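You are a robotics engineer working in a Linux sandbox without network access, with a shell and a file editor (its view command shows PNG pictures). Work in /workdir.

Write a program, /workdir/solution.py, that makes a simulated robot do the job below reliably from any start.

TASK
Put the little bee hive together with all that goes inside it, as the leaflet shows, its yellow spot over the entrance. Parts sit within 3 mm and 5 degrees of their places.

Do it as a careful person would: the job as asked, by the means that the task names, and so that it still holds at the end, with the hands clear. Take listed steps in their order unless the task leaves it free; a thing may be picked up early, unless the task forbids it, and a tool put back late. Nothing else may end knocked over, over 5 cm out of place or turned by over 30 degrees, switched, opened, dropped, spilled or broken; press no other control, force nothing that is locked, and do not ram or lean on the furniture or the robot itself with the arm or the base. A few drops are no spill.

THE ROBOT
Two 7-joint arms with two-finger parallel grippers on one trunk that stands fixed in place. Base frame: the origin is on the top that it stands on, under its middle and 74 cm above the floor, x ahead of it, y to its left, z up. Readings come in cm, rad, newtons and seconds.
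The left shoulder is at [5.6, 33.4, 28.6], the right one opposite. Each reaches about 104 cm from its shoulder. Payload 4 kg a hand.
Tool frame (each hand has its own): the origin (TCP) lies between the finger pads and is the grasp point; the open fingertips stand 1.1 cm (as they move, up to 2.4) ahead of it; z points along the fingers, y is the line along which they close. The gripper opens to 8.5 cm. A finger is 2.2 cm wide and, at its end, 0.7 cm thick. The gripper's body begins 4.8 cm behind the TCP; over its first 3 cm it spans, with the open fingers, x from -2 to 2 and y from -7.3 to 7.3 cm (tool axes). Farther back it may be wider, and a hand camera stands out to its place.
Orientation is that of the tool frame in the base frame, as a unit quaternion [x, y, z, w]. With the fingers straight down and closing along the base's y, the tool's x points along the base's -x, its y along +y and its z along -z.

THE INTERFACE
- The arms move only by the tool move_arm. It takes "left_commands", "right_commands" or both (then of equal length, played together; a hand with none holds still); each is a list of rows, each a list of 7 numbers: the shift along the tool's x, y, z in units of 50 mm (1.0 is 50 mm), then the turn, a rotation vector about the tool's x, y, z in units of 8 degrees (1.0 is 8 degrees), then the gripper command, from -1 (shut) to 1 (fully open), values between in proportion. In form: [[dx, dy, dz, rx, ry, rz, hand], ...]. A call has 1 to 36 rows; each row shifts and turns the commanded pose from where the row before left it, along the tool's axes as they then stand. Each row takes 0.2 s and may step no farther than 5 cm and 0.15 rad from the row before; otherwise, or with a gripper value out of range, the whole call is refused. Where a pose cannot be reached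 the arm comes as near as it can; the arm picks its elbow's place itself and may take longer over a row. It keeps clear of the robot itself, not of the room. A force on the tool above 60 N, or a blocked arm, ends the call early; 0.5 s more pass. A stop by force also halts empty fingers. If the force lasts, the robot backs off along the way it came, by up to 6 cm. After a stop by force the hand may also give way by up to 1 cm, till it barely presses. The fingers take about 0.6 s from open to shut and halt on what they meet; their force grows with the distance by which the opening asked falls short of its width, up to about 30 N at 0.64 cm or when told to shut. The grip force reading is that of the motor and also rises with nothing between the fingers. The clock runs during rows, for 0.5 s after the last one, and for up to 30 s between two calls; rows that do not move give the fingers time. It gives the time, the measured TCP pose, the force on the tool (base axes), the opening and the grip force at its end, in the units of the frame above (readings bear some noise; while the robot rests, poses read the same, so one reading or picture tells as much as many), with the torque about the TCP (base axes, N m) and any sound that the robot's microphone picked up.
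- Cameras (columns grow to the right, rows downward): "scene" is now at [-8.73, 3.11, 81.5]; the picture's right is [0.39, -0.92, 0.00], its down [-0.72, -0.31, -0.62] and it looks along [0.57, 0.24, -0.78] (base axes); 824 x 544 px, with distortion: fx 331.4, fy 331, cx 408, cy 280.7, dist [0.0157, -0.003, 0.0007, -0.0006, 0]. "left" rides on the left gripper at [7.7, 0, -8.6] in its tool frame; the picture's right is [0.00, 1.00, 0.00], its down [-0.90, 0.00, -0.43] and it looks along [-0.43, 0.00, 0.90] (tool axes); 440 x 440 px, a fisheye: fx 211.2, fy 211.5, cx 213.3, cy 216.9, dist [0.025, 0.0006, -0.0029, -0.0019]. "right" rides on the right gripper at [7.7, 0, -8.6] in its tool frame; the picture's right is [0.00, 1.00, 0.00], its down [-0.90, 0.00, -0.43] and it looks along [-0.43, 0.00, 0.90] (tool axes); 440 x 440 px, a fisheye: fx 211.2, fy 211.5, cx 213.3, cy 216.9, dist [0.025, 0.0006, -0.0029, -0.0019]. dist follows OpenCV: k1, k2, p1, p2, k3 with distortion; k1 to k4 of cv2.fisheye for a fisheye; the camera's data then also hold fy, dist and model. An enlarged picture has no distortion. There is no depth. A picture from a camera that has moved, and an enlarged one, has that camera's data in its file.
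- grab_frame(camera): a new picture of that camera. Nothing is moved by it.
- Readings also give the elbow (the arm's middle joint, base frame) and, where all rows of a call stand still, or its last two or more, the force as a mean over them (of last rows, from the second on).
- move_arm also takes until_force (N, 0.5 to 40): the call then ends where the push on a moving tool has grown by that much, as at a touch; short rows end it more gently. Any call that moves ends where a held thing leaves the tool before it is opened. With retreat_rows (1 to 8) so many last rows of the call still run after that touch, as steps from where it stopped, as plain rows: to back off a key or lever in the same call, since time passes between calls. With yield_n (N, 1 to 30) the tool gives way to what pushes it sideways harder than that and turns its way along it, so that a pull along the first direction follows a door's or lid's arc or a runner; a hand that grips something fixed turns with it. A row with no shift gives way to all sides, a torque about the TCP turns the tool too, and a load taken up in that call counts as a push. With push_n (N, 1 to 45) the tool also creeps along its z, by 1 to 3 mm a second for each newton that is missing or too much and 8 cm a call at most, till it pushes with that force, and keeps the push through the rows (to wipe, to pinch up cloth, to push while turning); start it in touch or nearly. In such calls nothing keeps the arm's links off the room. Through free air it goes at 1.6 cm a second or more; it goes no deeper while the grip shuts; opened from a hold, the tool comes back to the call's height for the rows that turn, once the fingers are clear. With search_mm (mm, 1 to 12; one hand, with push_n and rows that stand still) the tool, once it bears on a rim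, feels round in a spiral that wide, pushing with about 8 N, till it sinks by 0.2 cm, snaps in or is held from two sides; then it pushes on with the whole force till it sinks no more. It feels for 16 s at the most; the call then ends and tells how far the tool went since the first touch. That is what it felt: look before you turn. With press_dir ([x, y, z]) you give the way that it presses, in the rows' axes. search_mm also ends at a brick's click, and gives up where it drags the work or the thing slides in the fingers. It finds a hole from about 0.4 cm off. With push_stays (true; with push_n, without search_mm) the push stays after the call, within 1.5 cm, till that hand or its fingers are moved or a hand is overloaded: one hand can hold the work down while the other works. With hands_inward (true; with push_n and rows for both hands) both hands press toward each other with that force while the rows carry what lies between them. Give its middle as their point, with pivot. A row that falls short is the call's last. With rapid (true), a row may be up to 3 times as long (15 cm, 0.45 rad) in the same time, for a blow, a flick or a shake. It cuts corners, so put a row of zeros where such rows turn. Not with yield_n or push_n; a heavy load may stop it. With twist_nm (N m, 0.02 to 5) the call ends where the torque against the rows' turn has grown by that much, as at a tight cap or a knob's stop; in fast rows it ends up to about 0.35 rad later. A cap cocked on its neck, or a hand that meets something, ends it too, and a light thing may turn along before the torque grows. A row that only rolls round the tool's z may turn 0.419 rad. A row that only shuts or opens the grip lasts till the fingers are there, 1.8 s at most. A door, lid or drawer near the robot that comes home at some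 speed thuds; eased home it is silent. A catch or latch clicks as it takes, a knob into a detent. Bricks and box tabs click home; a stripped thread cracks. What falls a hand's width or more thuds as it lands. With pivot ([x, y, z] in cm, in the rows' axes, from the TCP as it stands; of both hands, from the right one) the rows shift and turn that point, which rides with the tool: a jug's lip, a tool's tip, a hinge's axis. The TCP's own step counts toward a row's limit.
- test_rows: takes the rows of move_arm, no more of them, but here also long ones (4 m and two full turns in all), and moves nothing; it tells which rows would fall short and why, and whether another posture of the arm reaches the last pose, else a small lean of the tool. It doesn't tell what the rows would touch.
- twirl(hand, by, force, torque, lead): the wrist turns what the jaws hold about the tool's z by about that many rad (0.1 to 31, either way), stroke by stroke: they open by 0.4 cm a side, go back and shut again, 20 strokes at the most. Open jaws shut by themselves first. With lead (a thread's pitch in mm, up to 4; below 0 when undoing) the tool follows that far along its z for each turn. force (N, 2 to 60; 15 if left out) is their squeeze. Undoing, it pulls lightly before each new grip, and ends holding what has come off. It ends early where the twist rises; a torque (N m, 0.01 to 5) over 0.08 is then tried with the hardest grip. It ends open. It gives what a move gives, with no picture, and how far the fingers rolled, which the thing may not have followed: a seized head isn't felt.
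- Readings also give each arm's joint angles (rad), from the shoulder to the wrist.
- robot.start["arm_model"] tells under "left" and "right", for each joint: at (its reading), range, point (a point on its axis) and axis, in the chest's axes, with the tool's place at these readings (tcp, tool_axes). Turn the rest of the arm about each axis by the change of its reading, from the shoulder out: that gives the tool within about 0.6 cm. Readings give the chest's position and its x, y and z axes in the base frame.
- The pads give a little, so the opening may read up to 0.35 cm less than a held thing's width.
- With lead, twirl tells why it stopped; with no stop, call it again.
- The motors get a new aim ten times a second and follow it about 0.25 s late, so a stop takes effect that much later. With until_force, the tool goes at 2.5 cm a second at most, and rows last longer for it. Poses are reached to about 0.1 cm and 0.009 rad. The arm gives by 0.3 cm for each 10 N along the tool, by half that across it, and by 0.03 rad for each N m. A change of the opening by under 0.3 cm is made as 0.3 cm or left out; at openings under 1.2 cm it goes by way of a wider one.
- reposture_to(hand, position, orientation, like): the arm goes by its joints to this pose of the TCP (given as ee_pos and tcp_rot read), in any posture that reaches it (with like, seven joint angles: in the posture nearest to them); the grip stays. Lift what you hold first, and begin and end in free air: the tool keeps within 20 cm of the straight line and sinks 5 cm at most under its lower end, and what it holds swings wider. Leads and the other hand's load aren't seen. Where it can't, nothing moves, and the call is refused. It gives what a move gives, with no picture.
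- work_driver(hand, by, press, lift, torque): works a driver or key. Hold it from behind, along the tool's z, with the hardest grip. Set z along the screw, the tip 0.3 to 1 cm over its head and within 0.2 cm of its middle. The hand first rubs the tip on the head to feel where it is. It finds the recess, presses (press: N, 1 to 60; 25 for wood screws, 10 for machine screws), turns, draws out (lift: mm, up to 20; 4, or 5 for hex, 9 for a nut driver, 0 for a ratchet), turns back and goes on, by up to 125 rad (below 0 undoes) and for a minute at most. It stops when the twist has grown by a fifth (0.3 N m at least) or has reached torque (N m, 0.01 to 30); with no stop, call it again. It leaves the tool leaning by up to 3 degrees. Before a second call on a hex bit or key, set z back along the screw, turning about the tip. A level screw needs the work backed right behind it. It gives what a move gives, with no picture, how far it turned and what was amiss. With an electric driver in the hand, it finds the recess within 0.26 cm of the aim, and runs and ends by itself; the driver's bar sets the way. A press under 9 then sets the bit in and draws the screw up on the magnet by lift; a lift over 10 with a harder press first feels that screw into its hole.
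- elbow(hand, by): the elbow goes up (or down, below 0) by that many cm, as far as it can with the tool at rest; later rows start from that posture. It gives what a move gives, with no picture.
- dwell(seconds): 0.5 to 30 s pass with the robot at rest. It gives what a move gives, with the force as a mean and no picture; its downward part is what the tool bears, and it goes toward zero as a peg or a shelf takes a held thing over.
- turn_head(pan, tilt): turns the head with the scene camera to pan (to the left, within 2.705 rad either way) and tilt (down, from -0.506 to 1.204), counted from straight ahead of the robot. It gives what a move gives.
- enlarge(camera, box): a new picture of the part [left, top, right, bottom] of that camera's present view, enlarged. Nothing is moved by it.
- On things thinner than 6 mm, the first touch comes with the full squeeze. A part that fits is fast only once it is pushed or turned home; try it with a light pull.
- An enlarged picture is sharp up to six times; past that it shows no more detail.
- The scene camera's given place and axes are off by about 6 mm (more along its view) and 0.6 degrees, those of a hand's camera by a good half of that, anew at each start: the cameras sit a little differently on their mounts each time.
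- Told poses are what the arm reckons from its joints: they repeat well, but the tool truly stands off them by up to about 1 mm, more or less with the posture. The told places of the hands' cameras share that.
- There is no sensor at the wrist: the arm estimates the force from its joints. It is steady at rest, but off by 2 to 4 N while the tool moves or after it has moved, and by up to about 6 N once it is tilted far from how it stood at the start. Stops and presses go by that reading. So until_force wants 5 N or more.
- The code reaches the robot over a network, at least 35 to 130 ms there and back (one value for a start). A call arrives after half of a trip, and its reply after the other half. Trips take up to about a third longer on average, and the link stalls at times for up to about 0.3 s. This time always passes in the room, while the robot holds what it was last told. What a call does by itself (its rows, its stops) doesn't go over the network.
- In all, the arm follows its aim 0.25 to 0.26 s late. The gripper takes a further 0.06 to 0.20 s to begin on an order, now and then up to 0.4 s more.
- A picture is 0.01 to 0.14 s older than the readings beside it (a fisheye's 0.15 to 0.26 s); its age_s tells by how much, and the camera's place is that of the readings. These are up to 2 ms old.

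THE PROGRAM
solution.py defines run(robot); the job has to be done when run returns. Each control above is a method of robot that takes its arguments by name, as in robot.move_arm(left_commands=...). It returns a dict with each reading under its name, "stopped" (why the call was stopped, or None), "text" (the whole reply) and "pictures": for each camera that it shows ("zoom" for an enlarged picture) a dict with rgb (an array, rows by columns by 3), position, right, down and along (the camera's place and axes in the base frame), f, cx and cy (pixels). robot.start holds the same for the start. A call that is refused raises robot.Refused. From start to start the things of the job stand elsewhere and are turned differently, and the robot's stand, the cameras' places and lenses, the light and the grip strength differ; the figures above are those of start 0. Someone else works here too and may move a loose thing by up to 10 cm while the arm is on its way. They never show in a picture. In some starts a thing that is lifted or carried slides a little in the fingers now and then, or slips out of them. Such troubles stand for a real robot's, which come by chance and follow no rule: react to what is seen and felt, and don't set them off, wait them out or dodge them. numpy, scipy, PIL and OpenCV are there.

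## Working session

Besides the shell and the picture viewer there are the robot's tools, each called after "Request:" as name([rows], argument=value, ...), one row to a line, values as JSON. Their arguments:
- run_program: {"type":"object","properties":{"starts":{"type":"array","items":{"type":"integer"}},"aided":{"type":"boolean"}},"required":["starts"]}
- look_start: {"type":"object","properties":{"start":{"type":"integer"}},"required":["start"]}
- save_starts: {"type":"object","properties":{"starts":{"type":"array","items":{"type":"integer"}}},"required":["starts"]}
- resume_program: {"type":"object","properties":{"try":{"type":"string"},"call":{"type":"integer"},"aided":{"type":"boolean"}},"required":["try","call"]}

Start 0 reads:
time_s: 0.0
left_ee_pos: [39.97, 22.76, 32.01]
left_tcp_rot: [-0.001, 1.0, 0.0, 0.0]
left_ft_force: [0.0, 0.0, 0.0]
left_ft_torque: [0.0, 0.0, 0.0]
left_grip_width: 8.51
left_grasp_force: 0.0
left_joint angles: [-0.723, 0.503, -1.534, 1.663, 0.504, 1.471, 2.279]
left_elbow: [20.0, 46.91, 65.8]
right_ee_pos: [46.28, -58.09, 26.05]
right_tcp_rot: [0.0, 1.0, 0.0, 0.0]
right_ft_force: [0.0, 0.0, 0.0]
right_ft_torque: [0.0, 0.0, 0.0]
right_grip_width: 8.51
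right_grasp_force: 0.0
right_joint angles: [-0.255, 0.449, 0.468, 1.47, -0.206, 1.272, -2.398]
right_elbow: [23.7, -38.19, 66.39]
chest position: [-0.0, -0.0, 28.58]
chest axes: [[1.0, 0.0, 0.0], [0.0, 1.0, 0.0], [0.0, 0.0, 1.0]]
head pan, tilt: [0.405, 0.902]
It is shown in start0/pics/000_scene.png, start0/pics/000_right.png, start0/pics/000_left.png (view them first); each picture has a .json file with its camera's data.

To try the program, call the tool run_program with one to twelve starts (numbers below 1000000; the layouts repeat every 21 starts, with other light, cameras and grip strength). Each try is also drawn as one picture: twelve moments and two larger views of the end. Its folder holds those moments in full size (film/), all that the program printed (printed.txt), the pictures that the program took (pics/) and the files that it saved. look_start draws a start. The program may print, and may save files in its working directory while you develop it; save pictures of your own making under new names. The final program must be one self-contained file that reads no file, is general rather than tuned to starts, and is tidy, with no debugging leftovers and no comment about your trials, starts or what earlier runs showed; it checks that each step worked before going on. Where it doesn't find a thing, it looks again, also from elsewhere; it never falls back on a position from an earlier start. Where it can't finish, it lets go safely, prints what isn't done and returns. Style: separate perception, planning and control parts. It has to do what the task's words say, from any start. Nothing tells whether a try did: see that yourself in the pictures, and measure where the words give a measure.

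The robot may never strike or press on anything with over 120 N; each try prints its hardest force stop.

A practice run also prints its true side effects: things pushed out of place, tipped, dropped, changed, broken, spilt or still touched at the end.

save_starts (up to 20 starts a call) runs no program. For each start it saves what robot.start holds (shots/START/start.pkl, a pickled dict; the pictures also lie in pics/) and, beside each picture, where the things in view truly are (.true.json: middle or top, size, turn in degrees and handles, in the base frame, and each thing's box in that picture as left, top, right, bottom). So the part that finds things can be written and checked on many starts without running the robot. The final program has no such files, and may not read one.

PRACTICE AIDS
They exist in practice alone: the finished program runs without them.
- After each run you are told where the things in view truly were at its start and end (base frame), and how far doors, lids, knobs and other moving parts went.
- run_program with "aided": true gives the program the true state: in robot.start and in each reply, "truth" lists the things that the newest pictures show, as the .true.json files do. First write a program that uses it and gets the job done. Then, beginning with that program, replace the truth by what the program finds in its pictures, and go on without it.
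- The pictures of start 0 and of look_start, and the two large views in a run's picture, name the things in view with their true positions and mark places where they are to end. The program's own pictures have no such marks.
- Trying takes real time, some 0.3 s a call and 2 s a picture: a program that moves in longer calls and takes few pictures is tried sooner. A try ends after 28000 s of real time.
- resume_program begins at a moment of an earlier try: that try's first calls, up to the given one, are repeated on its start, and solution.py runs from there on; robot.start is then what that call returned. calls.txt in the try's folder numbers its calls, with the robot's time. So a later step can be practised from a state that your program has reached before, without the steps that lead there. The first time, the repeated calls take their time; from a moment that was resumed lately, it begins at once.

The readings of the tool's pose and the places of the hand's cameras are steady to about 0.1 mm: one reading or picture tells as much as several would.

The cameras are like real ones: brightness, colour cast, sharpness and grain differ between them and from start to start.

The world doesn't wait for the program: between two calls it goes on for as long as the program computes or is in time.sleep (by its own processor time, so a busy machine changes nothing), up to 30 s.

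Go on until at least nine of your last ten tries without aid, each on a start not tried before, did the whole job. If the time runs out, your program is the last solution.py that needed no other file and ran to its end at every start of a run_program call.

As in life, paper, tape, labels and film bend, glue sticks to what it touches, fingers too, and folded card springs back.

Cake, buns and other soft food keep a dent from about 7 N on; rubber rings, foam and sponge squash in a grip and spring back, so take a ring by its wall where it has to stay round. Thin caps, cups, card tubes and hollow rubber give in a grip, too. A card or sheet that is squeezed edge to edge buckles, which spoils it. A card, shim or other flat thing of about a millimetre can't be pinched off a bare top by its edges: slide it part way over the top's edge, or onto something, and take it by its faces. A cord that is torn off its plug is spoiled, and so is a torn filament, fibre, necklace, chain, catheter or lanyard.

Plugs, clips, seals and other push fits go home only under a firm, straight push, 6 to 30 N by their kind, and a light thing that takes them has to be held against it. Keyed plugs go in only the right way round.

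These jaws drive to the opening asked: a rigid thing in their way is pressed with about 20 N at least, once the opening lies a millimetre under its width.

```bash
cd /workdir; ls -laR . | head -60; nproc; free -g; python3 -c "import sys,cv2,numpy,scipy;print(sys.version,cv2.__version__,numpy.__version__,scipy.__version__)"
```

```text
.:
total 16
drwxr-xr-x  4 agent agent 4096 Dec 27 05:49 .
drwxr-xr-x 22 root  root  4096 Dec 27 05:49 ..
drwxr-xr-x  2 agent agent 4096 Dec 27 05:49 pics
drwxr-xr-x  3 agent agent 4096 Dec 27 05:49 start0

./pics:
total 8
drwxr-xr-x 2 agent agent 4096 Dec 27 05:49 .
drwxr-xr-x 4 agent agent 4096 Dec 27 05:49 ..

./start0:
total 12
drwxr-xr-x 3 agent agent 4096 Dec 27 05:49 .
drwxr-xr-x 4 agent agent 4096 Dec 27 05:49 ..
drwxr-xr-x 2 agent agent 4096 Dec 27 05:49 pics

./start0/pics:
total 1256
drwxr-xr-x 2 agent agent   4096 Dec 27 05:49 .
drwxr-xr-x 3 agent agent   4096 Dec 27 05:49 ..
-rw-r--r-- 1 agent agent    268 Jan  1  1970 000_left.json
-rw-r--r-- 1 agent agent 282497 Jan  1  1970 000_left.png
-rw-r--r-- 1 agent agent    265 Jan  1  1970 000_right.json
-rw-r--r-- 1 agent agent 246410 Jan  1  1970 000_right.png
-rw-r--r-- 1 agent agent    270 Jan  1  1970 000_scene.json
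-rw-r--r-- 1 agent agent 729983 Jan  1  1970 000_scene.png
2
               total        used        free      shared  buff/cache   available
Mem:               3           0           3           0           0           3
Swap:              0           0           0
3.13.15 (main, Aug  5 2026, 12:25:43) [GCC 15.3.0] 4.12.0 2.3.5 1.16.1
```

View /workdir/start0/pics/000_scene.png

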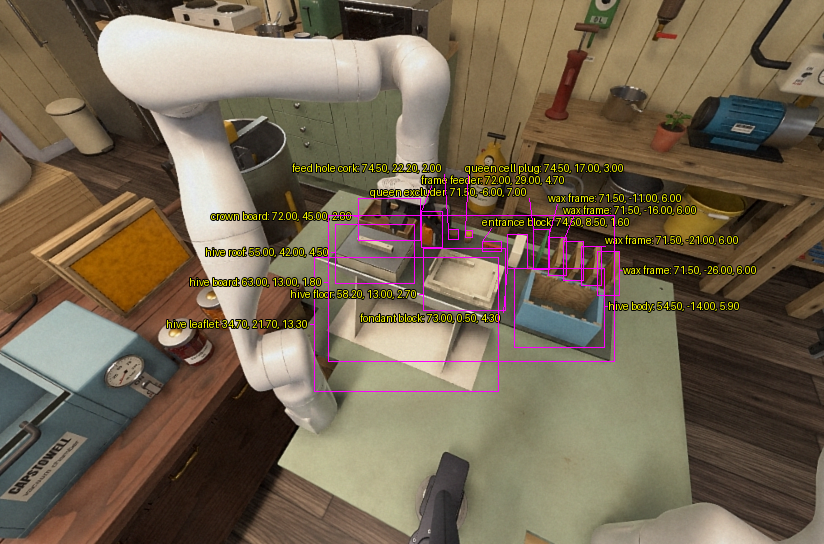

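View /workdir/start0/pics/000_left.png

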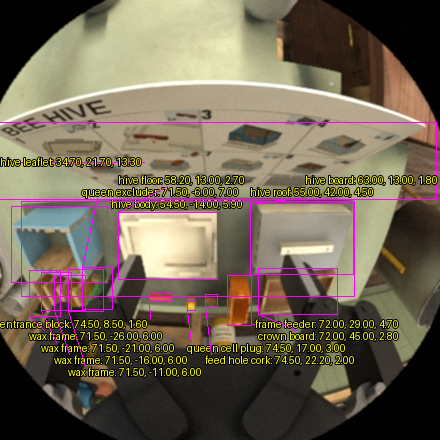

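View /workdir/start0/pics/000_right.png

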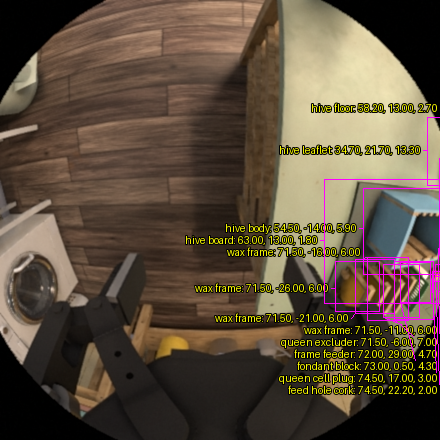

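Request:
save_starts(starts=[0,1,2,3,4,5,6,7,8,9,10,11,12,13,14,15,16,17,18,19])

```text
shots/0: start.pkl, pics/000_scene.true.json, pics/000_right.true.json, pics/000_left.true.json
shots/1: start.pkl, pics/000_scene.true.json, pics/000_right.true.json, pics/000_left.true.json
shots/2: start.pkl, pics/000_scene.true.json, pics/000_right.true.json, pics/000_left.true.json
shots/3: start.pkl, pics/000_scene.true.json, pics/000_right.true.json, pics/000_left.true.json
shots/4: start.pkl, pics/000_scene.true.json, pics/000_right.true.json, pics/000_left.true.json
shots/5: start.pkl, pics/000_scene.true.json, pics/000_right.true.json, pics/000_left.true.json
shots/6: start.pkl, pics/000_scene.true.json, pics/000_right.true.json, pics/000_left.true.json
shots/7: start.pkl, pics/000_scene.true.json, pics/000_right.true.json, pics/000_left.true.json
shots/8: start.pkl, pics/000_scene.true.json, pics/000_right.true.json, pics/000_left.true.json
shots/9: start.pkl, pics/000_scene.true.json, pics/000_right.true.json, pics/000_left.true.json
shots/10: start.pkl, pics/000_scene.true.json, pics/000_right.true.json, pics/000_left.true.json
shots/11: start.pkl, pics/000_scene.true.json, pics/000_right.true.json, pics/000_left.true.json
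shots/12: start.pkl, pics/000_scene.true.json, pics/000_right.true.json, pics/000_left.true.json
shots/13: start.pkl, pics/000_scene.true.json, pics/000_right.true.json, pics/000_left.true.json
shots/14: start.pkl, pics/000_scene.true.json, pics/000_right.true.json, pics/000_left.true.json
shots/15: start.pkl, pics/000_scene.true.json, pics/000_right.true.json, pics/000_left.true.json
shots/16: start.pkl, pics/000_scene.true.json, pics/000_right.true.json, pics/000_left.true.json
shots/17: start.pkl, pics/000_scene.true.json, pics/000_right.true.json, pics/000_left.true.json
shots/18: start.pkl, pics/000_scene.true.json, pics/000_right.true.json, pics/000_left.true.json
shots/19: start.pkl, pics/000_scene.true.json, pics/000_right.true.json, pics/000_left.true.json
```

Request:
look_start(start=1)

```text
time_s: 0.0
left_ee_pos: [41.9, 34.72, 33.73]
left_tcp_rot: [0.0, 1.0, -0.001, 0.002]
left_ft_force: [0.0, 0.0, 0.0]
left_ft_torque: [0.0, 0.0, 0.0]
left_grip_width: 8.51
left_grasp_force: 0.1
left_joint angles: [2.044, -0.698, 1.304, 1.663, 0.675, 1.667, 2.403]
left_elbow: [19.1, 56.21, 61.2]
right_ee_pos: [44.47, -11.52, 27.6]
right_tcp_rot: [0.0, 1.0, 0.0, 0.0]
right_ft_force: [0.0, 0.0, 0.0]
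right_ft_torque: [0.0, 0.0, 0.0]
right_grip_width: 8.51
right_grasp_force: 0.1
right_joint angles: [0.106, 0.407, -0.586, 1.524, 0.23, 1.283, 2.421]
right_elbow: [22.19, -31.9, 67.39]
chest position: [0.02, -0.01, 28.58]
chest axes: [[1.0, -0.0004, 0.0], [0.0004, 1.0, 0.0], [0.0, 0.0, 1.0]]
head pan, tilt: [0.045, 0.691]
pictures: runs/002_start1/pics/000_scene.png, runs/002_start1/pics/000_right.png, runs/002_start1/pics/000_left.png
```

```bash
cd /workdir; cat start0/pics/*.json; pip list 2>/dev/null
```

```text
{"position": [32.31, 22.75, 40.62], "right": [-0.0012, 1.0, -0.0005], "down": [0.9029, 0.0014, 0.4299], "along": [0.4299, 0.0001, -0.9029], "f": 211.2, "cx": 213.3, "cy": 216.9, "fy": 211.5, "dist": [0.025, 0.0006, -0.0029, -0.0019], "model": "fisheye", "age_s": 0.22}{"position": [38.47, -58.11, 34.74], "right": [0.0001, 1.0, -0.0], "down": [0.9026, -0.0001, 0.4304], "along": [0.4304, -0.0, -0.9026], "f": 211.2, "cx": 213.3, "cy": 216.9, "fy": 211.5, "dist": [0.025, 0.0006, -0.0029, -0.0019], "model": "fisheye", "age_s": 0.173}{"position": [-8.73, 3.11, 81.5], "right": [0.3937, -0.9192, 0.0], "down": [-0.7216, -0.309, -0.6196], "along": [0.5695, 0.2439, -0.7849], "f": 331.4, "cx": 408.0, "cy": 280.7, "fy": 331.0, "dist": [0.0157, -0.003, 0.0007, -0.0006, 0], "model": "radial", "age_s": 0.096}
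```

View /workdir/runs/002_start1/pics/000_scene.png

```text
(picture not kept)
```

```bash
cd /workdir; cat shots/0/pics/000_scene.true.json; echo; python3 -c "
import pickle
d=pickle.load(open('shots/0/start.pkl','rb'))
for k,v in d.items():
    if k=='pictures':
        for c,p in v.items(): print(c,{a:(b if a!='rgb' else b.shape) for a,b in p.items()})
    else: print(k,':',v)
"
```

```text
{"time_s": 0.0, "things": [{"name": "entrance block", "centre": [74.5, 8.5, 1.6], "size": [6.0, 1.2, 1.4], "yaw": 90.0, "tilt": 0, "foot_top_z": [0.9, 2.3], "box": [482, 241, 501, 251]}, {"name": "hive body", "centre": [54.5, -14.0, 5.9], "size": [19.0, 12.8, 10.0], "yaw": 90.0, "tilt": 0, "foot_top_z": [0.9, 10.9], "box": [514, 268, 604, 347]}, {"name": "wax frame", "centre": [71.5, -26.0, 6.0], "size": [1.4, 11.4, 10.1], "yaw": 90.0, "tilt": 0, "foot_top_z": [0.9, 11.0], "box": [597, 251, 619, 295]}, {"name": "wax frame", "centre": [71.5, -21.0, 6.0], "size": [1.4, 11.4, 10.1], "yaw": 90.0, "tilt": 0, "foot_top_z": [0.9, 11.0], "box": [581, 246, 601, 285]}, {"name": "wax frame", "centre": [71.5, -16.0, 6.0], "size": [1.4, 11.4, 10.1], "yaw": 90.0, "tilt": 0, "foot_top_z": [0.9, 11.0], "box": [563, 241, 583, 280]}, {"name": "wax frame", "centre": [71.5, -11.0, 6.0], "size": [1.4, 11.4, 10.1], "yaw": 90.0, "tilt": 0, "foot_top_z": [0.9, 11.0], "box": [548, 237, 566, 275]}, {"name": "queen excluder", "centre": [71.5, -6.0, 7.0], "size": [0.4, 10.2, 12.1], "yaw": 90.0, "tilt": 0, "foot_top_z": [0.9, 13.0], "box": [533, 229, 549, 269]}, {"name": "frame feeder", "centre": [72.0, 29.0, 4.7], "size": [4.2, 11.4, 7.5], "yaw": 90.0, "tilt": 0, "foot_top_z": [0.9, 8.4], "box": [421, 211, 442, 247]}, {"name": "fondant block", "centre": [73.0, 0.5, 4.3], "size": [3.2, 8.9, 6.8], "yaw": 90.0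, "tilt": 0, "foot_top_z": [0.9, 7.7], "box": [507, 234, 527, 268]}, {"name": "crown board", "centre": [72.0, 45.0, 2.8], "size": [19.0, 12.8, 3.7], "yaw": 90.0, "tilt": 0, "foot_top_z": [0.9, 4.6], "box": [358, 198, 420, 240]}, {"name": "queen cell plug", "centre": [74.5, 17.0, 3.0], "size": [2.2, 2.2, 3.8], "yaw": 90.0, "tilt": 0, "foot_top_z": [1.1, 4.9], "box": [465, 230, 472, 237]}, {"name": "feed hole cork", "centre": [74.5, 22.2, 2.0], "size": [3.2, 3.2, 2.1], "yaw": 90.0, "tilt": 0, "foot_top_z": [0.9, 3.0], "box": [448, 229, 458, 239]}, {"name": "hive roof", "centre": [55.0, 42.0, 4.5], "size": [20.6, 14.4, 7.2], "yaw": 90.0, "tilt": 0, "foot_top_z": [0.9, 8.1], "box": [335, 224, 414, 283]}, {"name": "hive leaflet", "centre": [34.7, 21.7, 13.3], "size": [42.0, 19.3, 26.5], "yaw": 90.0, "tilt": 0, "foot_top_z": [0.0, 26.5], "box": [314, 257, 498, 391]}, {"name": "hive floor", "centre": [58.2, 13.0, 2.7], "size": [21.2, 17.5, 3.5], "yaw": 90.0, "tilt": 0, "foot_top_z": [0.9, 4.4], "box": [423, 248, 505, 310]}, {"name": "hive board", "centre": [63.0, 13.0, 1.8], "size": [86.0, 32.0, 3.5], "yaw": 90.0, "tilt": 0, "foot_top_z": [0.0, 3.5], "box": [328, 215, 614, 361]}]}
stopped : None
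text : time_s: 0.0
left_ee_pos: [39.97, 22.76, 32.01]
left_tcp_rot: [-0.001, 1.0, 0.0, 0.0]
left_ft_force: [0.0, 0.0, 0.0]
left_ft_torque: [0.0, 0.0, 0.0]
left_grip_width: 8.51
left_grasp_force: 0.0
left_joint angles: [-0.723, 0.503, -1.534, 1.663, 0.504, 1.471, 2.279]
left_elbow: [20.0, 46.91, 65.8]
right_ee_pos: [46.28, -58.09, 26.05]
right_tcp_rot: [0.0, 1.0, 0.0, 0.0]
right_ft_force: [0.0, 0.0, 0.0]
right_ft_torque: [0.0, 0.0, 0.0]
right_grip_width: 8.51
right_grasp_force: 0.0
right_joint angles: [-0.255, 0.449, 0.468, 1.47, -0.206, 1.272, -2.398]
right_elbow: [23.7, -38.19, 66.39]
chest position: [-0.0, -0.0, 28.58]
chest axes: [[1.0, 0.0, 0.0], [0.0, 1.0, 0.0], [0.0, 0.0, 1.0]]
head pan, tilt: [0.405, 0.902]
time_s : 0.0
left_ee_pos : [39.97, 22.76, 32.01]
left_tcp_rot : [-0.001, 1.0, 0.0, 0.0]
left_ft_force : [0.0, 0.0, 0.0]
left_ft_torque : [0.0, 0.0, 0.0]
left_grip_width : 8.51
left_grasp_force : 0.0
left_joint angles : [-0.723, 0.503, -1.534, 1.663, 0.504, 1.471, 2.279]
left_elbow : [20.0, 46.91, 65.8]
right_ee_pos : [46.28, -58.09, 26.05]
right_tcp_rot : [0.0, 1.0, 0.0, 0.0]
right_ft_force : [0.0, 0.0, 0.0]
right_ft_torque : [0.0, 0.0, 0.0]
right_grip_width : 8.51
right_grasp_force : 0.0
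right_joint angles : [-0.255, 0.449, 0.468, 1.47, -0.206, 1.272, -2.398]
right_elbow : [23.7, -38.19, 66.39]
chest position : [-0.0, -0.0, 28.58]
chest axes : [[1.0, 0.0, 0.0], [0.0, 1.0, 0.0], [0.0, 0.0, 1.0]]
head pan, tilt : [0.405, 0.902]
scene {'position': array([-8.73,  3.11, 81.5 ]), 'right': array([ 0.3937, -0.9192,  0.    ]), 'down': array([-0.7216, -0.309 , -0.6196]), 'along': array([ 0.5695,  0.2439, -0.7849]), 'f': 331.4, 'cx': 408.0, 'cy': 280.7, 'fy': 331.0, 'dist': array([ 0.0157, -0.003 ,  0.0007, -0.0006,  0.    ]), 'model': 'radial', 'age_s': 0.096, 'rgb': (544, 824, 3)}
right {'position': array([ 38.47, -58.11,  34.74]), 'right': array([ 1.e-04,  1.e+00, -0.e+00]), 'down': array([ 9.026e-01, -1.000e-04,  4.304e-01]), 'along': array([ 0.4304, -0.    , -0.9026]), 'f': 211.2, 'cx': 213.3, 'cy': 216.9, 'fy': 211.5, 'dist': array([ 0.025 ,  0.0006, -0.0029, -0.0019]), 'model': 'fisheye', 'age_s': 0.173, 'rgb': (440, 440, 3)}
left {'position': array([32.31, 22.75, 40.62]), 'right': array([-1.2e-03,  1.0e+00, -5.0e-04]), 'down': array([0.9029, 0.0014, 0.4299]), 'along': array([ 4.299e-01,  1.000e-04, -9.029e-01]), 'f': 211.2, 'cx': 213.3, 'cy': 216.9, 'fy': 211.5, 'dist': array([ 0.025 ,  0.0006, -0.0029, -0.0019]), 'model': 'fisheye', 'age_s': 0.22, 'rgb': (440, 440, 3)}
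arm_model : {'left': {'at': [-0.72292, 0.50213, -1.53432, 1.66382, 0.50423, 1.47114, 2.27992], 'range': [[-3.05433, 3.05433], [-2.19911, 2.19911], [-3.05433, 3.05433], [0.03491, 2.53073], [-3.05433, 3.05433], [-2.04204, 2.04204], [-3.05433, 3.05433]], 'point': [[6.0, 33.0, -12.83], [5.64, 33.4, 0.0], [12.82, 40.58, 18.45], [20.0, 46.89, 37.19], [33.12, 30.77, 35.44], [39.98, 22.77, 34.39], [39.97, 22.75, 17.65]], 'axis': [[0.0, 0.0, -1.0], [-0.6615, 0.7499, 0.0], [0.3609, 0.3184, 0.8766], [0.6328, 0.6069, -0.4809], [0.6486, -0.7547, -0.0989], [0.7584, 0.6518, -0.0002], [0.0002, -0.0006, -1.0]], 'slides': [False, False, False, False, False, False, False], 'tcp': [39.97, 22.74, 3.44], 'tool_axes': [[-1.0, -0.0009, -0.0002], [-0.0009, 1.0, -0.0006], [0.0002, -0.0006, -1.0]]}, 'right': {'at': [-0.25499, 0.44803, 0.46792, 1.47044, -0.20612, 1.27165, -2.39773], 'range': [[-3.05433, 3.05433], [-2.19911, 2.19911], [-3.05433, 3.05433], [0.03491, 2.53073], [-3.05433, 3.05433], [-2.04204, 2.04204], [-3.05433, 3.05433]], 'point': [[6.0, -33.0, -12.83], [5.86, -33.52, 0.0], [14.52, -36.44, 18.97], [23.73, -38.25, 37.8], [38.79, -51.25, 31.54], [46.25, -58.09, 28.43], [46.27, -58.08, 11.68]], 'axis': [[0.0, 0.0, 1.0], [0.2522, 0.9677, 0.0], [-0.4192, 0.1092, -0.9013], [0.6185, 0.7611, -0.1954], [-0.7033, 0.6471, 0.2943], [0.6772, 0.7358, 0.0002], [-0.0004, 0.0001, 1.0]], 'slides': [False, False, False, False, False, False, False], 'tcp': [46.27, -58.08, -2.52], 'tool_axes': [[-1.0, 0.0001, -0.0004], [0.0001, 1.0, -0.0001], [0.0004, -0.0001, -1.0]]}}
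```

```bash
cd /workdir; python3 -c "
import json,pickle
for s in range(20):
    th={}
    d=pickle.load(open(f'shots/{s}/start.pkl','rb'))
    print('---',s, d['left_ee_pos'],d['right_ee_pos'],d['head pan, tilt'],d['chest position'],d['chest axes'][0], d['pictures']['scene']['position'])
    seen=set()
    for c in ['scene','left','right']:
        for t in json.load(open(f'shots/{s}/pics/000_{c}.true.json'))['things']:
            k=(t['name'],tuple(t['centre']))
            if k in seen: continue
            seen.add(k)
            th.setdefault(t['name'],[]).append((t['centre'],t['yaw'],t['size']))
    print('; '.join(f'{n}: '+' '.join(f'{c}/{y}' for c,y,z in v) for n,v in sorted(th.items())))
"
```

```text
--- 0 [39.97, 22.76, 32.01] [46.28, -58.09, 26.05] [0.405, 0.902] [-0.0, -0.0, 28.58] [1.0, 0.0, 0.0] [-8.73  3.11 81.5 ]
crown board: [72.0, 45.0, 2.8]/90.0; entrance block: [74.5, 8.5, 1.6]/90.0; feed hole cork: [74.5, 22.2, 2.0]/90.0; fondant block: [73.0, 0.5, 4.3]/90.0; frame feeder: [72.0, 29.0, 4.7]/90.0; hive board: [63.0, 13.0, 1.8]/90.0; hive body: [54.5, -14.0, 5.9]/90.0; hive floor: [58.2, 13.0, 2.7]/90.0; hive leaflet: [34.7, 21.7, 13.3]/90.0; hive roof: [55.0, 42.0, 4.5]/90.0; queen cell plug: [74.5, 17.0, 3.0]/90.0; queen excluder: [71.5, -6.0, 7.0]/90.0; wax frame: [71.5, -26.0, 6.0]/90.0 [71.5, -21.0, 6.0]/90.0 [71.5, -16.0, 6.0]/90.0 [71.5, -11.0, 6.0]/90.0
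--- 1 [41.9, 34.72, 33.73] [44.47, -11.52, 27.6] [0.045, 0.691] [0.02, -0.01, 28.58] [1.0, -0.0004, 0.0] [-7.03  0.41 83.3 ]
crown board: [72.0, 45.0, 2.8]/90.0; entrance block: [74.5, 8.5, 1.6]/90.0; feed hole cork: [74.5, 22.2, 2.0]/90.0; fondant block: [73.0, 0.5, 4.3]/90.0; frame feeder: [72.0, 29.0, 4.7]/90.0; hive board: [63.0, 13.0, 1.8]/90.0; hive body: [54.5, -14.0, 5.9]/90.0; hive floor: [58.3, 13.0, 2.7]/90.0; hive leaflet: [35.5, 22.3, 13.3]/91.0; hive roof: [55.0, 42.0, 4.5]/90.0; queen cell plug: [74.5, 17.0, 3.0]/90.0; queen excluder: [71.5, -6.0, 7.0]/90.0; wax frame: [71.5, -26.0, 6.0]/90.0 [71.5, -21.0, 6.0]/90.0 [71.5, -16.0, 6.0]/90.0 [71.5, -11.0, 6.0]/90.0
--- 2 [41.4, 35.23, 35.88] [37.64, -1.42, 26.09] [0.304, 0.796] [-0.0, 0.02, 28.58] [1.0, -0.0004, 0.0] [-7.9   2.54 82.38]
crown board: [67.0, 50.0, 2.8]/90.0; entrance block: [69.5, 13.5, 1.6]/90.0; feed hole cork: [69.5, 27.2, 2.0]/90.0; fondant block: [68.0, 5.5, 4.3]/90.0; frame feeder: [67.0, 34.0, 4.7]/90.0; hive board: [58.0, 18.0, 1.8]/90.0; hive body: [49.5, -9.0, 5.9]/90.0; hive floor: [53.3, 18.0, 2.7]/90.0; hive leaflet: [28.2, 25.1, 13.3]/93.0; hive roof: [50.0, 47.0, 4.5]/90.0; queen cell plug: [69.5, 22.0, 3.0]/90.0; queen excluder: [66.5, -1.0, 7.0]/90.0; wax frame: [66.5, -21.0, 6.0]/90.0 [66.5, -16.0, 6.0]/90.0 [66.5, -11.0, 6.0]/90.0 [66.5, -6.0, 6.0]/90.0
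--- 3 [48.72, 41.01, 25.87] [48.54, -54.31, 31.15] [0.25, 0.771] [0.02, 0.01, 28.57] [1.0, -0.0004, 0.0] [-7.65  2.13 82.59]
crown board: [67.0, 50.0, 2.8]/90.0; entrance block: [69.5, 13.5, 1.6]/90.0; feed hole cork: [69.5, 27.2, 2.0]/90.0; fondant block: [68.0, 5.5, 4.3]/90.0; frame feeder: [67.0, 34.0, 4.7]/90.0; hive board: [58.0, 18.0, 1.8]/90.0; hive body: [49.5, -9.0, 5.9]/90.0; hive floor: [53.3, 18.0, 2.7]/90.0; hive leaflet: [28.0, 21.8, 13.3]/86.0; hive roof: [50.0, 47.0, 4.5]/90.0; queen cell plug: [69.5, 22.0, 3.0]/90.0; queen excluder: [66.5, -1.0, 7.0]/90.0; wax frame: [66.5, -21.0, 6.0]/90.0 [66.5, -16.0, 6.0]/90.0 [66.5, -11.0, 6.0]/90.0 [66.5, -6.0, 6.0]/90.0
--- 4 [45.71, 41.37, 30.98] [37.33, -4.48, 28.28] [0.279, 0.967] [-0.01, 0.01, 28.58] [1.0, -0.0004, 0.0] [-8.79  2.08 81.01]
crown board: [67.0, 50.0, 2.8]/90.0; entrance block: [69.5, 13.5, 1.6]/90.0; feed hole cork: [69.5, 27.2, 2.0]/90.0; fondant block: [68.0, 5.5, 4.3]/90.0; frame feeder: [67.0, 34.0, 4.7]/90.0; hive board: [58.0, 18.0, 1.8]/90.0; hive body: [49.5, -9.0, 5.9]/90.0; hive floor: [53.3, 18.0, 2.7]/90.0; hive leaflet: [28.9, 24.6, 13.3]/85.0; hive roof: [50.0, 47.0, 4.5]/90.0; queen cell plug: [69.5, 22.0, 3.0]/90.0; queen excluder: [66.5, -1.0, 7.0]/90.0; wax frame: [66.5, -21.0, 6.0]/90.0 [66.5, -16.0, 6.0]/90.0 [66.5, -11.0, 6.0]/90.0 [66.5, -6.0, 6.0]/90.0
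--- 5 [41.71, 34.88, 33.8] [37.49, -3.21, 28.61] [0.239, 0.906] [0.01, -0.01, 28.58] [1.0, 0.0, 0.0] [-8.34  1.87 81.48]
crown board: [67.0, 45.0, 2.8]/90.0; entrance block: [69.5, 8.5, 1.6]/90.0; feed hole cork: [69.5, 22.2, 2.0]/90.0; fondant block: [68.0, 0.5, 4.3]/90.0; frame feeder: [67.0, 29.0, 4.7]/90.0; hive board: [58.0, 13.0, 1.8]/90.0; hive body: [49.5, -14.0, 5.9]/90.0; hive floor: [53.2, 13.0, 2.7]/90.0; hive leaflet: [29.5, 23.2, 13.3]/95.0; hive roof: [50.0, 42.0, 4.5]/90.0; queen cell plug: [69.5, 17.0, 3.0]/90.0; queen excluder: [66.5, -6.0, 7.0]/90.0; wax frame: [66.5, -26.0, 6.0]/90.0 [66.5, -21.0, 6.0]/90.0 [66.5, -16.0, 6.0]/90.0 [66.5, -11.0, 6.0]/90.0
--- 6 [47.79, 37.88, 28.65] [37.31, -48.68, 34.17] [0.124, 0.803] [0.01, 0.02, 28.57] [1.0, -0.0004, 0.0] [-7.61  1.05 82.32]
crown board: [67.0, 50.0, 2.8]/90.0; entrance block: [69.5, 13.5, 1.6]/90.0; feed hole cork: [69.5, 27.2, 2.0]/90.0; fondant block: [68.0, 5.5, 4.3]/90.0; frame feeder: [67.0, 34.0, 4.7]/90.0; hive board: [58.0, 18.0, 1.8]/90.0; hive body: [49.5, -9.0, 5.9]/90.0; hive floor: [53.3, 18.0, 2.7]/90.0; hive leaflet: [28.5, 23.7, 13.3]/84.0; hive roof: [50.0, 47.0, 4.5]/90.0; queen cell plug: [69.5, 22.0, 3.0]/90.0; queen excluder: [66.5, -1.0, 7.0]/90.0; wax frame: [66.5, -21.0, 6.0]/90.0 [66.5, -16.0, 6.0]/90.0 [66.5, -11.0, 6.0]/90.0 [66.5, -6.0, 6.0]/90.0
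--- 7 [45.07, 30.35, 34.18] [37.25, -48.67, 35.48] [0.356, 0.71] [-0.02, 0.0, 28.58] [1.0, -0.0004, 0.0] [-7.66  3.1  83.13]
crown board: [67.0, 50.0, 2.8]/90.0; entrance block: [69.5, 13.5, 1.6]/90.0; feed hole cork: [69.5, 27.2, 2.0]/90.0; fondant block: [68.0, 5.5, 4.3]/90.0; frame feeder: [67.0, 34.0, 4.7]/90.0; hive board: [58.0, 18.0, 1.8]/90.0; hive body: [49.5, -9.0, 5.9]/90.0; hive floor: [53.3, 18.0, 2.7]/90.0; hive leaflet: [29.7, 23.4, 13.3]/94.0; hive roof: [50.0, 47.0, 4.5]/90.0; queen cell plug: [69.5, 22.0, 3.0]/90.0; queen excluder: [66.5, -1.0, 7.0]/90.0; wax frame: [66.5, -21.0, 6.0]/90.0 [66.5, -16.0, 6.0]/90.0 [66.5, -11.0, 6.0]/90.0 [66.5, -6.0, 6.0]/90.0
--- 8 [50.31, 36.86, 25.14] [45.43, -7.12, 25.81] [0.159, 0.902] [0.0, 0.02, 28.58] [1.0, 0.0, 0.0] [-8.2   1.24 81.51]
crown board: [67.0, 45.0, 2.8]/90.0; entrance block: [69.5, 8.5, 1.6]/90.0; feed hole cork: [69.5, 22.2, 2.0]/90.0; fondant block: [68.0, 0.5, 4.3]/90.0; frame feeder: [67.0, 29.0, 4.7]/90.0; hive board: [58.0, 13.0, 1.8]/90.0; hive body: [49.5, -14.0, 5.9]/90.0; hive floor: [53.2, 13.0, 2.7]/90.0; hive leaflet: [29.3, 21.5, 13.3]/90.0; hive roof: [50.0, 42.0, 4.5]/90.0; queen cell plug: [69.5, 17.0, 3.0]/90.0; queen excluder: [66.5, -6.0, 7.0]/90.0; wax frame: [66.5, -26.0, 6.0]/90.0 [66.5, -21.0, 6.0]/90.0 [66.5, -16.0, 6.0]/90.0 [66.5, -11.0, 6.0]/90.0
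--- 9 [42.39, 33.93, 27.1] [48.32, -54.37, 27.15] [0.187, 0.953] [0.0, -0.01, 28.58] [1.0, 0.0, 0.0] [-8.54  1.41 81.11]
crown board: [67.0, 50.0, 2.8]/90.0; entrance block: [69.5, 13.5, 1.6]/90.0; feed hole cork: [69.5, 27.2, 2.0]/90.0; fondant block: [68.0, 5.5, 4.3]/90.0; frame feeder: [67.0, 34.0, 4.7]/90.0; hive board: [58.0, 18.0, 1.8]/90.0; hive body: [49.5, -9.0, 5.9]/90.0; hive floor: [53.2, 18.0, 2.7]/90.0; hive leaflet: [28.2, 26.0, 13.3]/84.0; hive roof: [50.0, 47.0, 4.5]/90.0; queen cell plug: [69.5, 22.0, 3.0]/90.0; queen excluder: [66.5, -1.0, 7.0]/90.0; wax frame: [66.5, -21.0, 6.0]/90.0 [66.5, -16.0, 6.0]/90.0 [66.5, -11.0, 6.0]/90.0 [66.5, -6.0, 6.0]/90.0
--- 10 [39.55, 23.68, 34.56] [46.53, -57.53, 30.36] [0.101, 0.901] [-0.01, -0.02, 28.57] [1.0, -0.0004, 0.0] [-8.13  0.81 81.51]
crown board: [67.0, 45.0, 2.8]/90.0; entrance block: [69.5, 8.5, 1.6]/90.0; feed hole cork: [69.5, 22.2, 2.0]/90.0; fondant block: [68.0, 0.5, 4.3]/90.0; frame feeder: [67.0, 29.0, 4.7]/90.0; hive board: [58.0, 13.0, 1.8]/90.0; hive body: [49.5, -14.0, 5.9]/90.0; hive floor: [53.3, 13.0, 2.7]/90.0; hive leaflet: [28.2, 22.1, 13.3]/94.0; hive roof: [50.0, 42.0, 4.5]/90.0; queen cell plug: [69.5, 17.0, 3.0]/90.0; queen excluder: [66.5, -6.0, 7.0]/90.0; wax frame: [66.5, -26.0, 6.0]/90.0 [66.5, -21.0, 6.0]/90.0 [66.5, -16.0, 6.0]/90.0 [66.5, -11.0, 6.0]/90.0
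--- 11 [42.33, 34.13, 35.2] [37.6, -0.76, 25.3] [0.379, 0.798] [0.0, -0.01, 28.59] [1.0, -0.0004, 0.0] [-8.11  3.14 82.36]
crown board: [67.0, 50.0, 2.8]/90.0; entrance block: [69.5, 13.5, 1.6]/90.0; feed hole cork: [69.5, 27.2, 2.0]/90.0; fondant block: [68.0, 5.5, 4.3]/90.0; frame feeder: [67.0, 34.0, 4.7]/90.0; hive board: [58.0, 18.0, 1.8]/90.0; hive body: [49.5, -9.0, 5.9]/90.0; hive floor: [53.3, 18.0, 2.7]/90.0; hive leaflet: [29.6, 25.3, 13.3]/89.0; hive roof: [50.0, 47.0, 4.5]/90.0; queen cell plug: [69.5, 22.0, 3.0]/90.0; queen excluder: [66.5, -1.0, 7.0]/90.0; wax frame: [66.5, -21.0, 6.0]/90.0 [66.5, -16.0, 6.0]/90.0 [66.5, -11.0, 6.0]/90.0 [66.5, -6.0, 6.0]/90.0
--- 12 [42.76, 33.6, 26.18] [37.64, -0.63, 26.05] [0.204, 0.864] [0.01, 0.01, 28.58] [1.0, 0.0, 0.0] [-8.04  1.65 81.82]
crown board: [67.0, 50.0, 2.8]/90.0; entrance block: [69.5, 13.5, 1.6]/90.0; feed hole cork: [69.5, 27.2, 2.0]/90.0; fondant block: [68.0, 5.5, 4.3]/90.0; frame feeder: [67.0, 34.0, 4.7]/90.0; hive board: [58.0, 18.0, 1.8]/90.0; hive body: [49.5, -9.0, 5.9]/90.0; hive floor: [53.2, 18.0, 2.7]/90.0; hive leaflet: [28.2, 25.7, 13.3]/96.0; hive roof: [50.0, 47.0, 4.5]/90.0; queen cell plug: [69.5, 22.0, 3.0]/90.0; queen excluder: [66.5, -1.0, 7.0]/90.0; wax frame: [66.5, -21.0, 6.0]/90.0 [66.5, -16.0, 6.0]/90.0 [66.5, -11.0, 6.0]/90.0 [66.5, -6.0, 6.0]/90.0
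--- 13 [44.94, 44.33, 33.11] [48.35, -54.31, 27.58] [0.394, 0.932] [-0.0, -0.0, 28.58] [1.0, -0.0004, 0.0] [-8.88  2.97 81.27]
crown board: [67.0, 50.0, 2.8]/90.0; entrance block: [69.5, 13.5, 1.6]/90.0; feed hole cork: [69.5, 27.2, 2.0]/90.0; fondant block: [68.0, 5.5, 4.3]/90.0; frame feeder: [67.0, 34.0, 4.7]/90.0; hive body: [49.5, -9.0, 5.9]/90.0; hive floor: [53.3, 18.0, 2.7]/90.0; hive leaflet: [30.8, 22.1, 13.3]/90.0; hive roof: [50.0, 47.0, 4.5]/90.0; jar of marmalade: [9.0, 65.0, 17.0]/-10.0; queen cell plug: [69.5, 22.0, 3.0]/90.0; queen excluder: [66.5, -1.0, 7.0]/90.0; wax frame: [66.5, -21.0, 6.0]/90.0 [66.5, -16.0, 6.0]/90.0 [66.5, -11.0, 6.0]/90.0 [66.5, -6.0, 6.0]/90.0
--- 14 [47.28, 41.21, 33.87] [37.57, -1.96, 28.15] [0.302, 0.899] [0.01, 0.01, 28.58] [1.0, -0.0004, 0.0] [-8.44  2.36 81.53]
crown board: [67.0, 50.0, 2.8]/90.0; entrance block: [69.5, 13.5, 1.6]/90.0; feed hole cork: [69.5, 27.2, 2.0]/90.0; fondant block: [68.0, 5.5, 4.3]/90.0; frame feeder: [67.0, 34.0, 4.7]/90.0; hive board: [58.0, 18.0, 1.8]/90.0; hive body: [49.5, -9.0, 5.9]/90.0; hive floor: [53.3, 18.0, 2.7]/90.0; hive leaflet: [27.4, 23.6, 13.3]/94.0; hive roof: [50.0, 47.0, 4.5]/90.0; queen cell plug: [69.5, 22.0, 3.0]/90.0; queen excluder: [66.5, -1.0, 7.0]/90.0; wax frame: [66.5, -21.0, 6.0]/90.0 [66.5, -16.0, 6.0]/90.0 [66.5, -11.0, 6.0]/90.0 [66.5, -6.0, 6.0]/90.0
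--- 15 [53.62, 39.48, 27.97] [37.6, -2.12, 29.18] [0.171, 0.853] [-0.01, -0.0, 28.58] [1.0, -0.0004, 0.0] [-7.93  1.39 81.89]
crown board: [67.0, 50.0, 2.8]/90.0; entrance block: [69.5, 13.5, 1.6]/90.0; feed hole cork: [69.5, 27.2, 2.0]/90.0; fondant block: [68.0, 5.5, 4.3]/90.0; frame feeder: [67.0, 34.0, 4.7]/90.0; hive board: [58.0, 18.0, 1.8]/90.0; hive body: [49.5, -9.0, 5.9]/90.0; hive floor: [53.3, 18.0, 2.7]/90.0; hive leaflet: [30.0, 21.2, 13.3]/91.0; hive roof: [50.0, 47.0, 4.5]/90.0; queen cell plug: [69.5, 22.0, 3.0]/90.0; queen excluder: [66.5, -1.0, 7.0]/90.0; wax frame: [66.5, -21.0, 6.0]/90.0 [66.5, -16.0, 6.0]/90.0 [66.5, -11.0, 6.0]/90.0 [66.5, -6.0, 6.0]/90.0
--- 16 [45.2, 35.57, 26.62] [35.7, -51.58, 35.31] [0.07, 0.71] [-0.01, -0.01, 28.57] [1.0, -0.0004, 0.0] [-7.12  0.63 83.12]
crown board: [72.0, 45.0, 2.8]/90.0; entrance block: [74.5, 8.5, 1.6]/90.0; feed hole cork: [74.5, 22.2, 2.0]/90.0; fondant block: [73.0, 0.5, 4.3]/90.0; frame feeder: [72.0, 29.0, 4.7]/90.0; hive board: [63.0, 13.0, 1.8]/90.0; hive body: [54.5, -14.0, 5.9]/90.0; hive floor: [58.3, 13.0, 2.7]/90.0; hive leaflet: [35.1, 25.7, 13.3]/94.0; hive roof: [55.0, 42.0, 4.5]/90.0; queen cell plug: [74.5, 17.0, 3.0]/90.0; queen excluder: [71.5, -6.0, 7.0]/90.0; wax frame: [71.5, -26.0, 6.0]/90.0 [71.5, -21.0, 6.0]/90.0 [71.5, -16.0, 6.0]/90.0 [71.5, -11.0, 6.0]/90.0
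--- 17 [39.24, 23.99, 30.15] [35.85, -51.09, 33.88] [0.173, 0.73] [-0.01, -0.0, 28.58] [1.0, 0.0, 0.0] [-7.32  1.51 82.95]
crown board: [67.0, 45.0, 2.8]/90.0; entrance block: [69.5, 8.5, 1.6]/90.0; feed hole cork: [69.5, 22.2, 2.0]/90.0; fondant block: [68.0, 0.5, 4.3]/90.0; frame feeder: [67.0, 29.0, 4.7]/90.0; hive board: [58.0, 13.0, 1.8]/90.0; hive body: [49.5, -14.0, 5.9]/90.0; hive floor: [53.2, 13.0, 2.7]/90.0; hive leaflet: [30.8, 21.5, 13.3]/89.0; hive roof: [50.0, 42.0, 4.5]/90.0; queen cell plug: [69.5, 17.0, 3.0]/90.0; queen excluder: [66.5, -6.0, 7.0]/90.0; wax frame: [66.5, -26.0, 6.0]/90.0 [66.5, -21.0, 6.0]/90.0 [66.5, -16.0, 6.0]/90.0 [66.5, -11.0, 6.0]/90.0
--- 18 [43.07, 33.15, 33.12] [37.21, -48.74, 35.89] [0.077, 0.888] [0.01, 0.0, 28.58] [1.0, -0.0004, 0.0] [-8.04  0.61 81.62]
crown board: [67.0, 50.0, 2.8]/90.0; entrance block: [69.5, 13.5, 1.6]/90.0; feed hole cork: [69.5, 27.2, 2.0]/90.0; fondant block: [68.0, 5.5, 4.3]/90.0; frame feeder: [67.0, 34.0, 4.7]/90.0; hive board: [58.0, 18.0, 1.8]/90.0; hive body: [49.5, -9.0, 5.9]/90.0; hive floor: [53.3, 18.0, 2.7]/90.0; hive leaflet: [29.7, 22.1, 13.3]/89.0; hive roof: [50.0, 47.0, 4.5]/90.0; queen cell plug: [69.5, 22.0, 3.0]/90.0; queen excluder: [66.5, -1.0, 7.0]/90.0; wax frame: [66.5, -21.0, 6.0]/90.0 [66.5, -16.0, 6.0]/90.0 [66.5, -11.0, 6.0]/90.0 [66.5, -6.0, 6.0]/90.0
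--- 19 [38.66, 24.89, 34.75] [35.62, -51.57, 35.8] [0.154, 0.846] [0.0, 0.01, 28.58] [1.0, -0.0004, 0.0] [-7.87  1.27 81.96]
crown board: [72.0, 45.0, 2.8]/90.0; entrance block: [74.5, 8.5, 1.6]/90.0; feed hole cork: [74.5, 22.2, 2.0]/90.0; fondant block: [73.0, 0.5, 4.3]/90.0; frame feeder: [72.0, 29.0, 4.7]/90.0; hive board: [63.0, 13.0, 1.8]/90.0; hive body: [54.5, -14.0, 5.9]/90.0; hive floor: [58.3, 13.0, 2.7]/90.0; hive leaflet: [34.9, 23.5, 13.3]/93.0; hive roof: [55.0, 42.0, 4.5]/90.0; queen cell plug: [74.5, 17.0, 3.0]/90.0; queen excluder: [71.5, -6.0, 7.0]/90.0; wax frame: [71.5, -26.0, 6.0]/90.0 [71.5, -21.0, 6.0]/90.0 [71.5, -16.0, 6.0]/90.0 [71.5, -11.0, 6.0]/90.0
```

```bash
cd /workdir; python3 -c "
from PIL import Image
import numpy as np
ims=[Image.open(f'shots/{s}/pics/000_scene.png').convert('RGB') for s in range(20)]
print([i.size for i in ims])
W,H=550,363
o=Image.new('RGB',(W*3,H*4))
for i,im in enumerate(ims[:12]): o.paste(im.resize((W,H)),((i%3)*W,(i//3)*H))
o.save('/tmp/m.png')
"
```

```text
[(824, 544), (824, 544), (824, 544), (824, 544), (824, 544), (824, 544), (824, 544), (824, 544), (824, 544), (824, 544), (824, 544), (824, 544), (824, 544), (824, 544), (824, 544), (824, 544), (824, 544), (824, 544), (824, 544), (824, 544)]
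```

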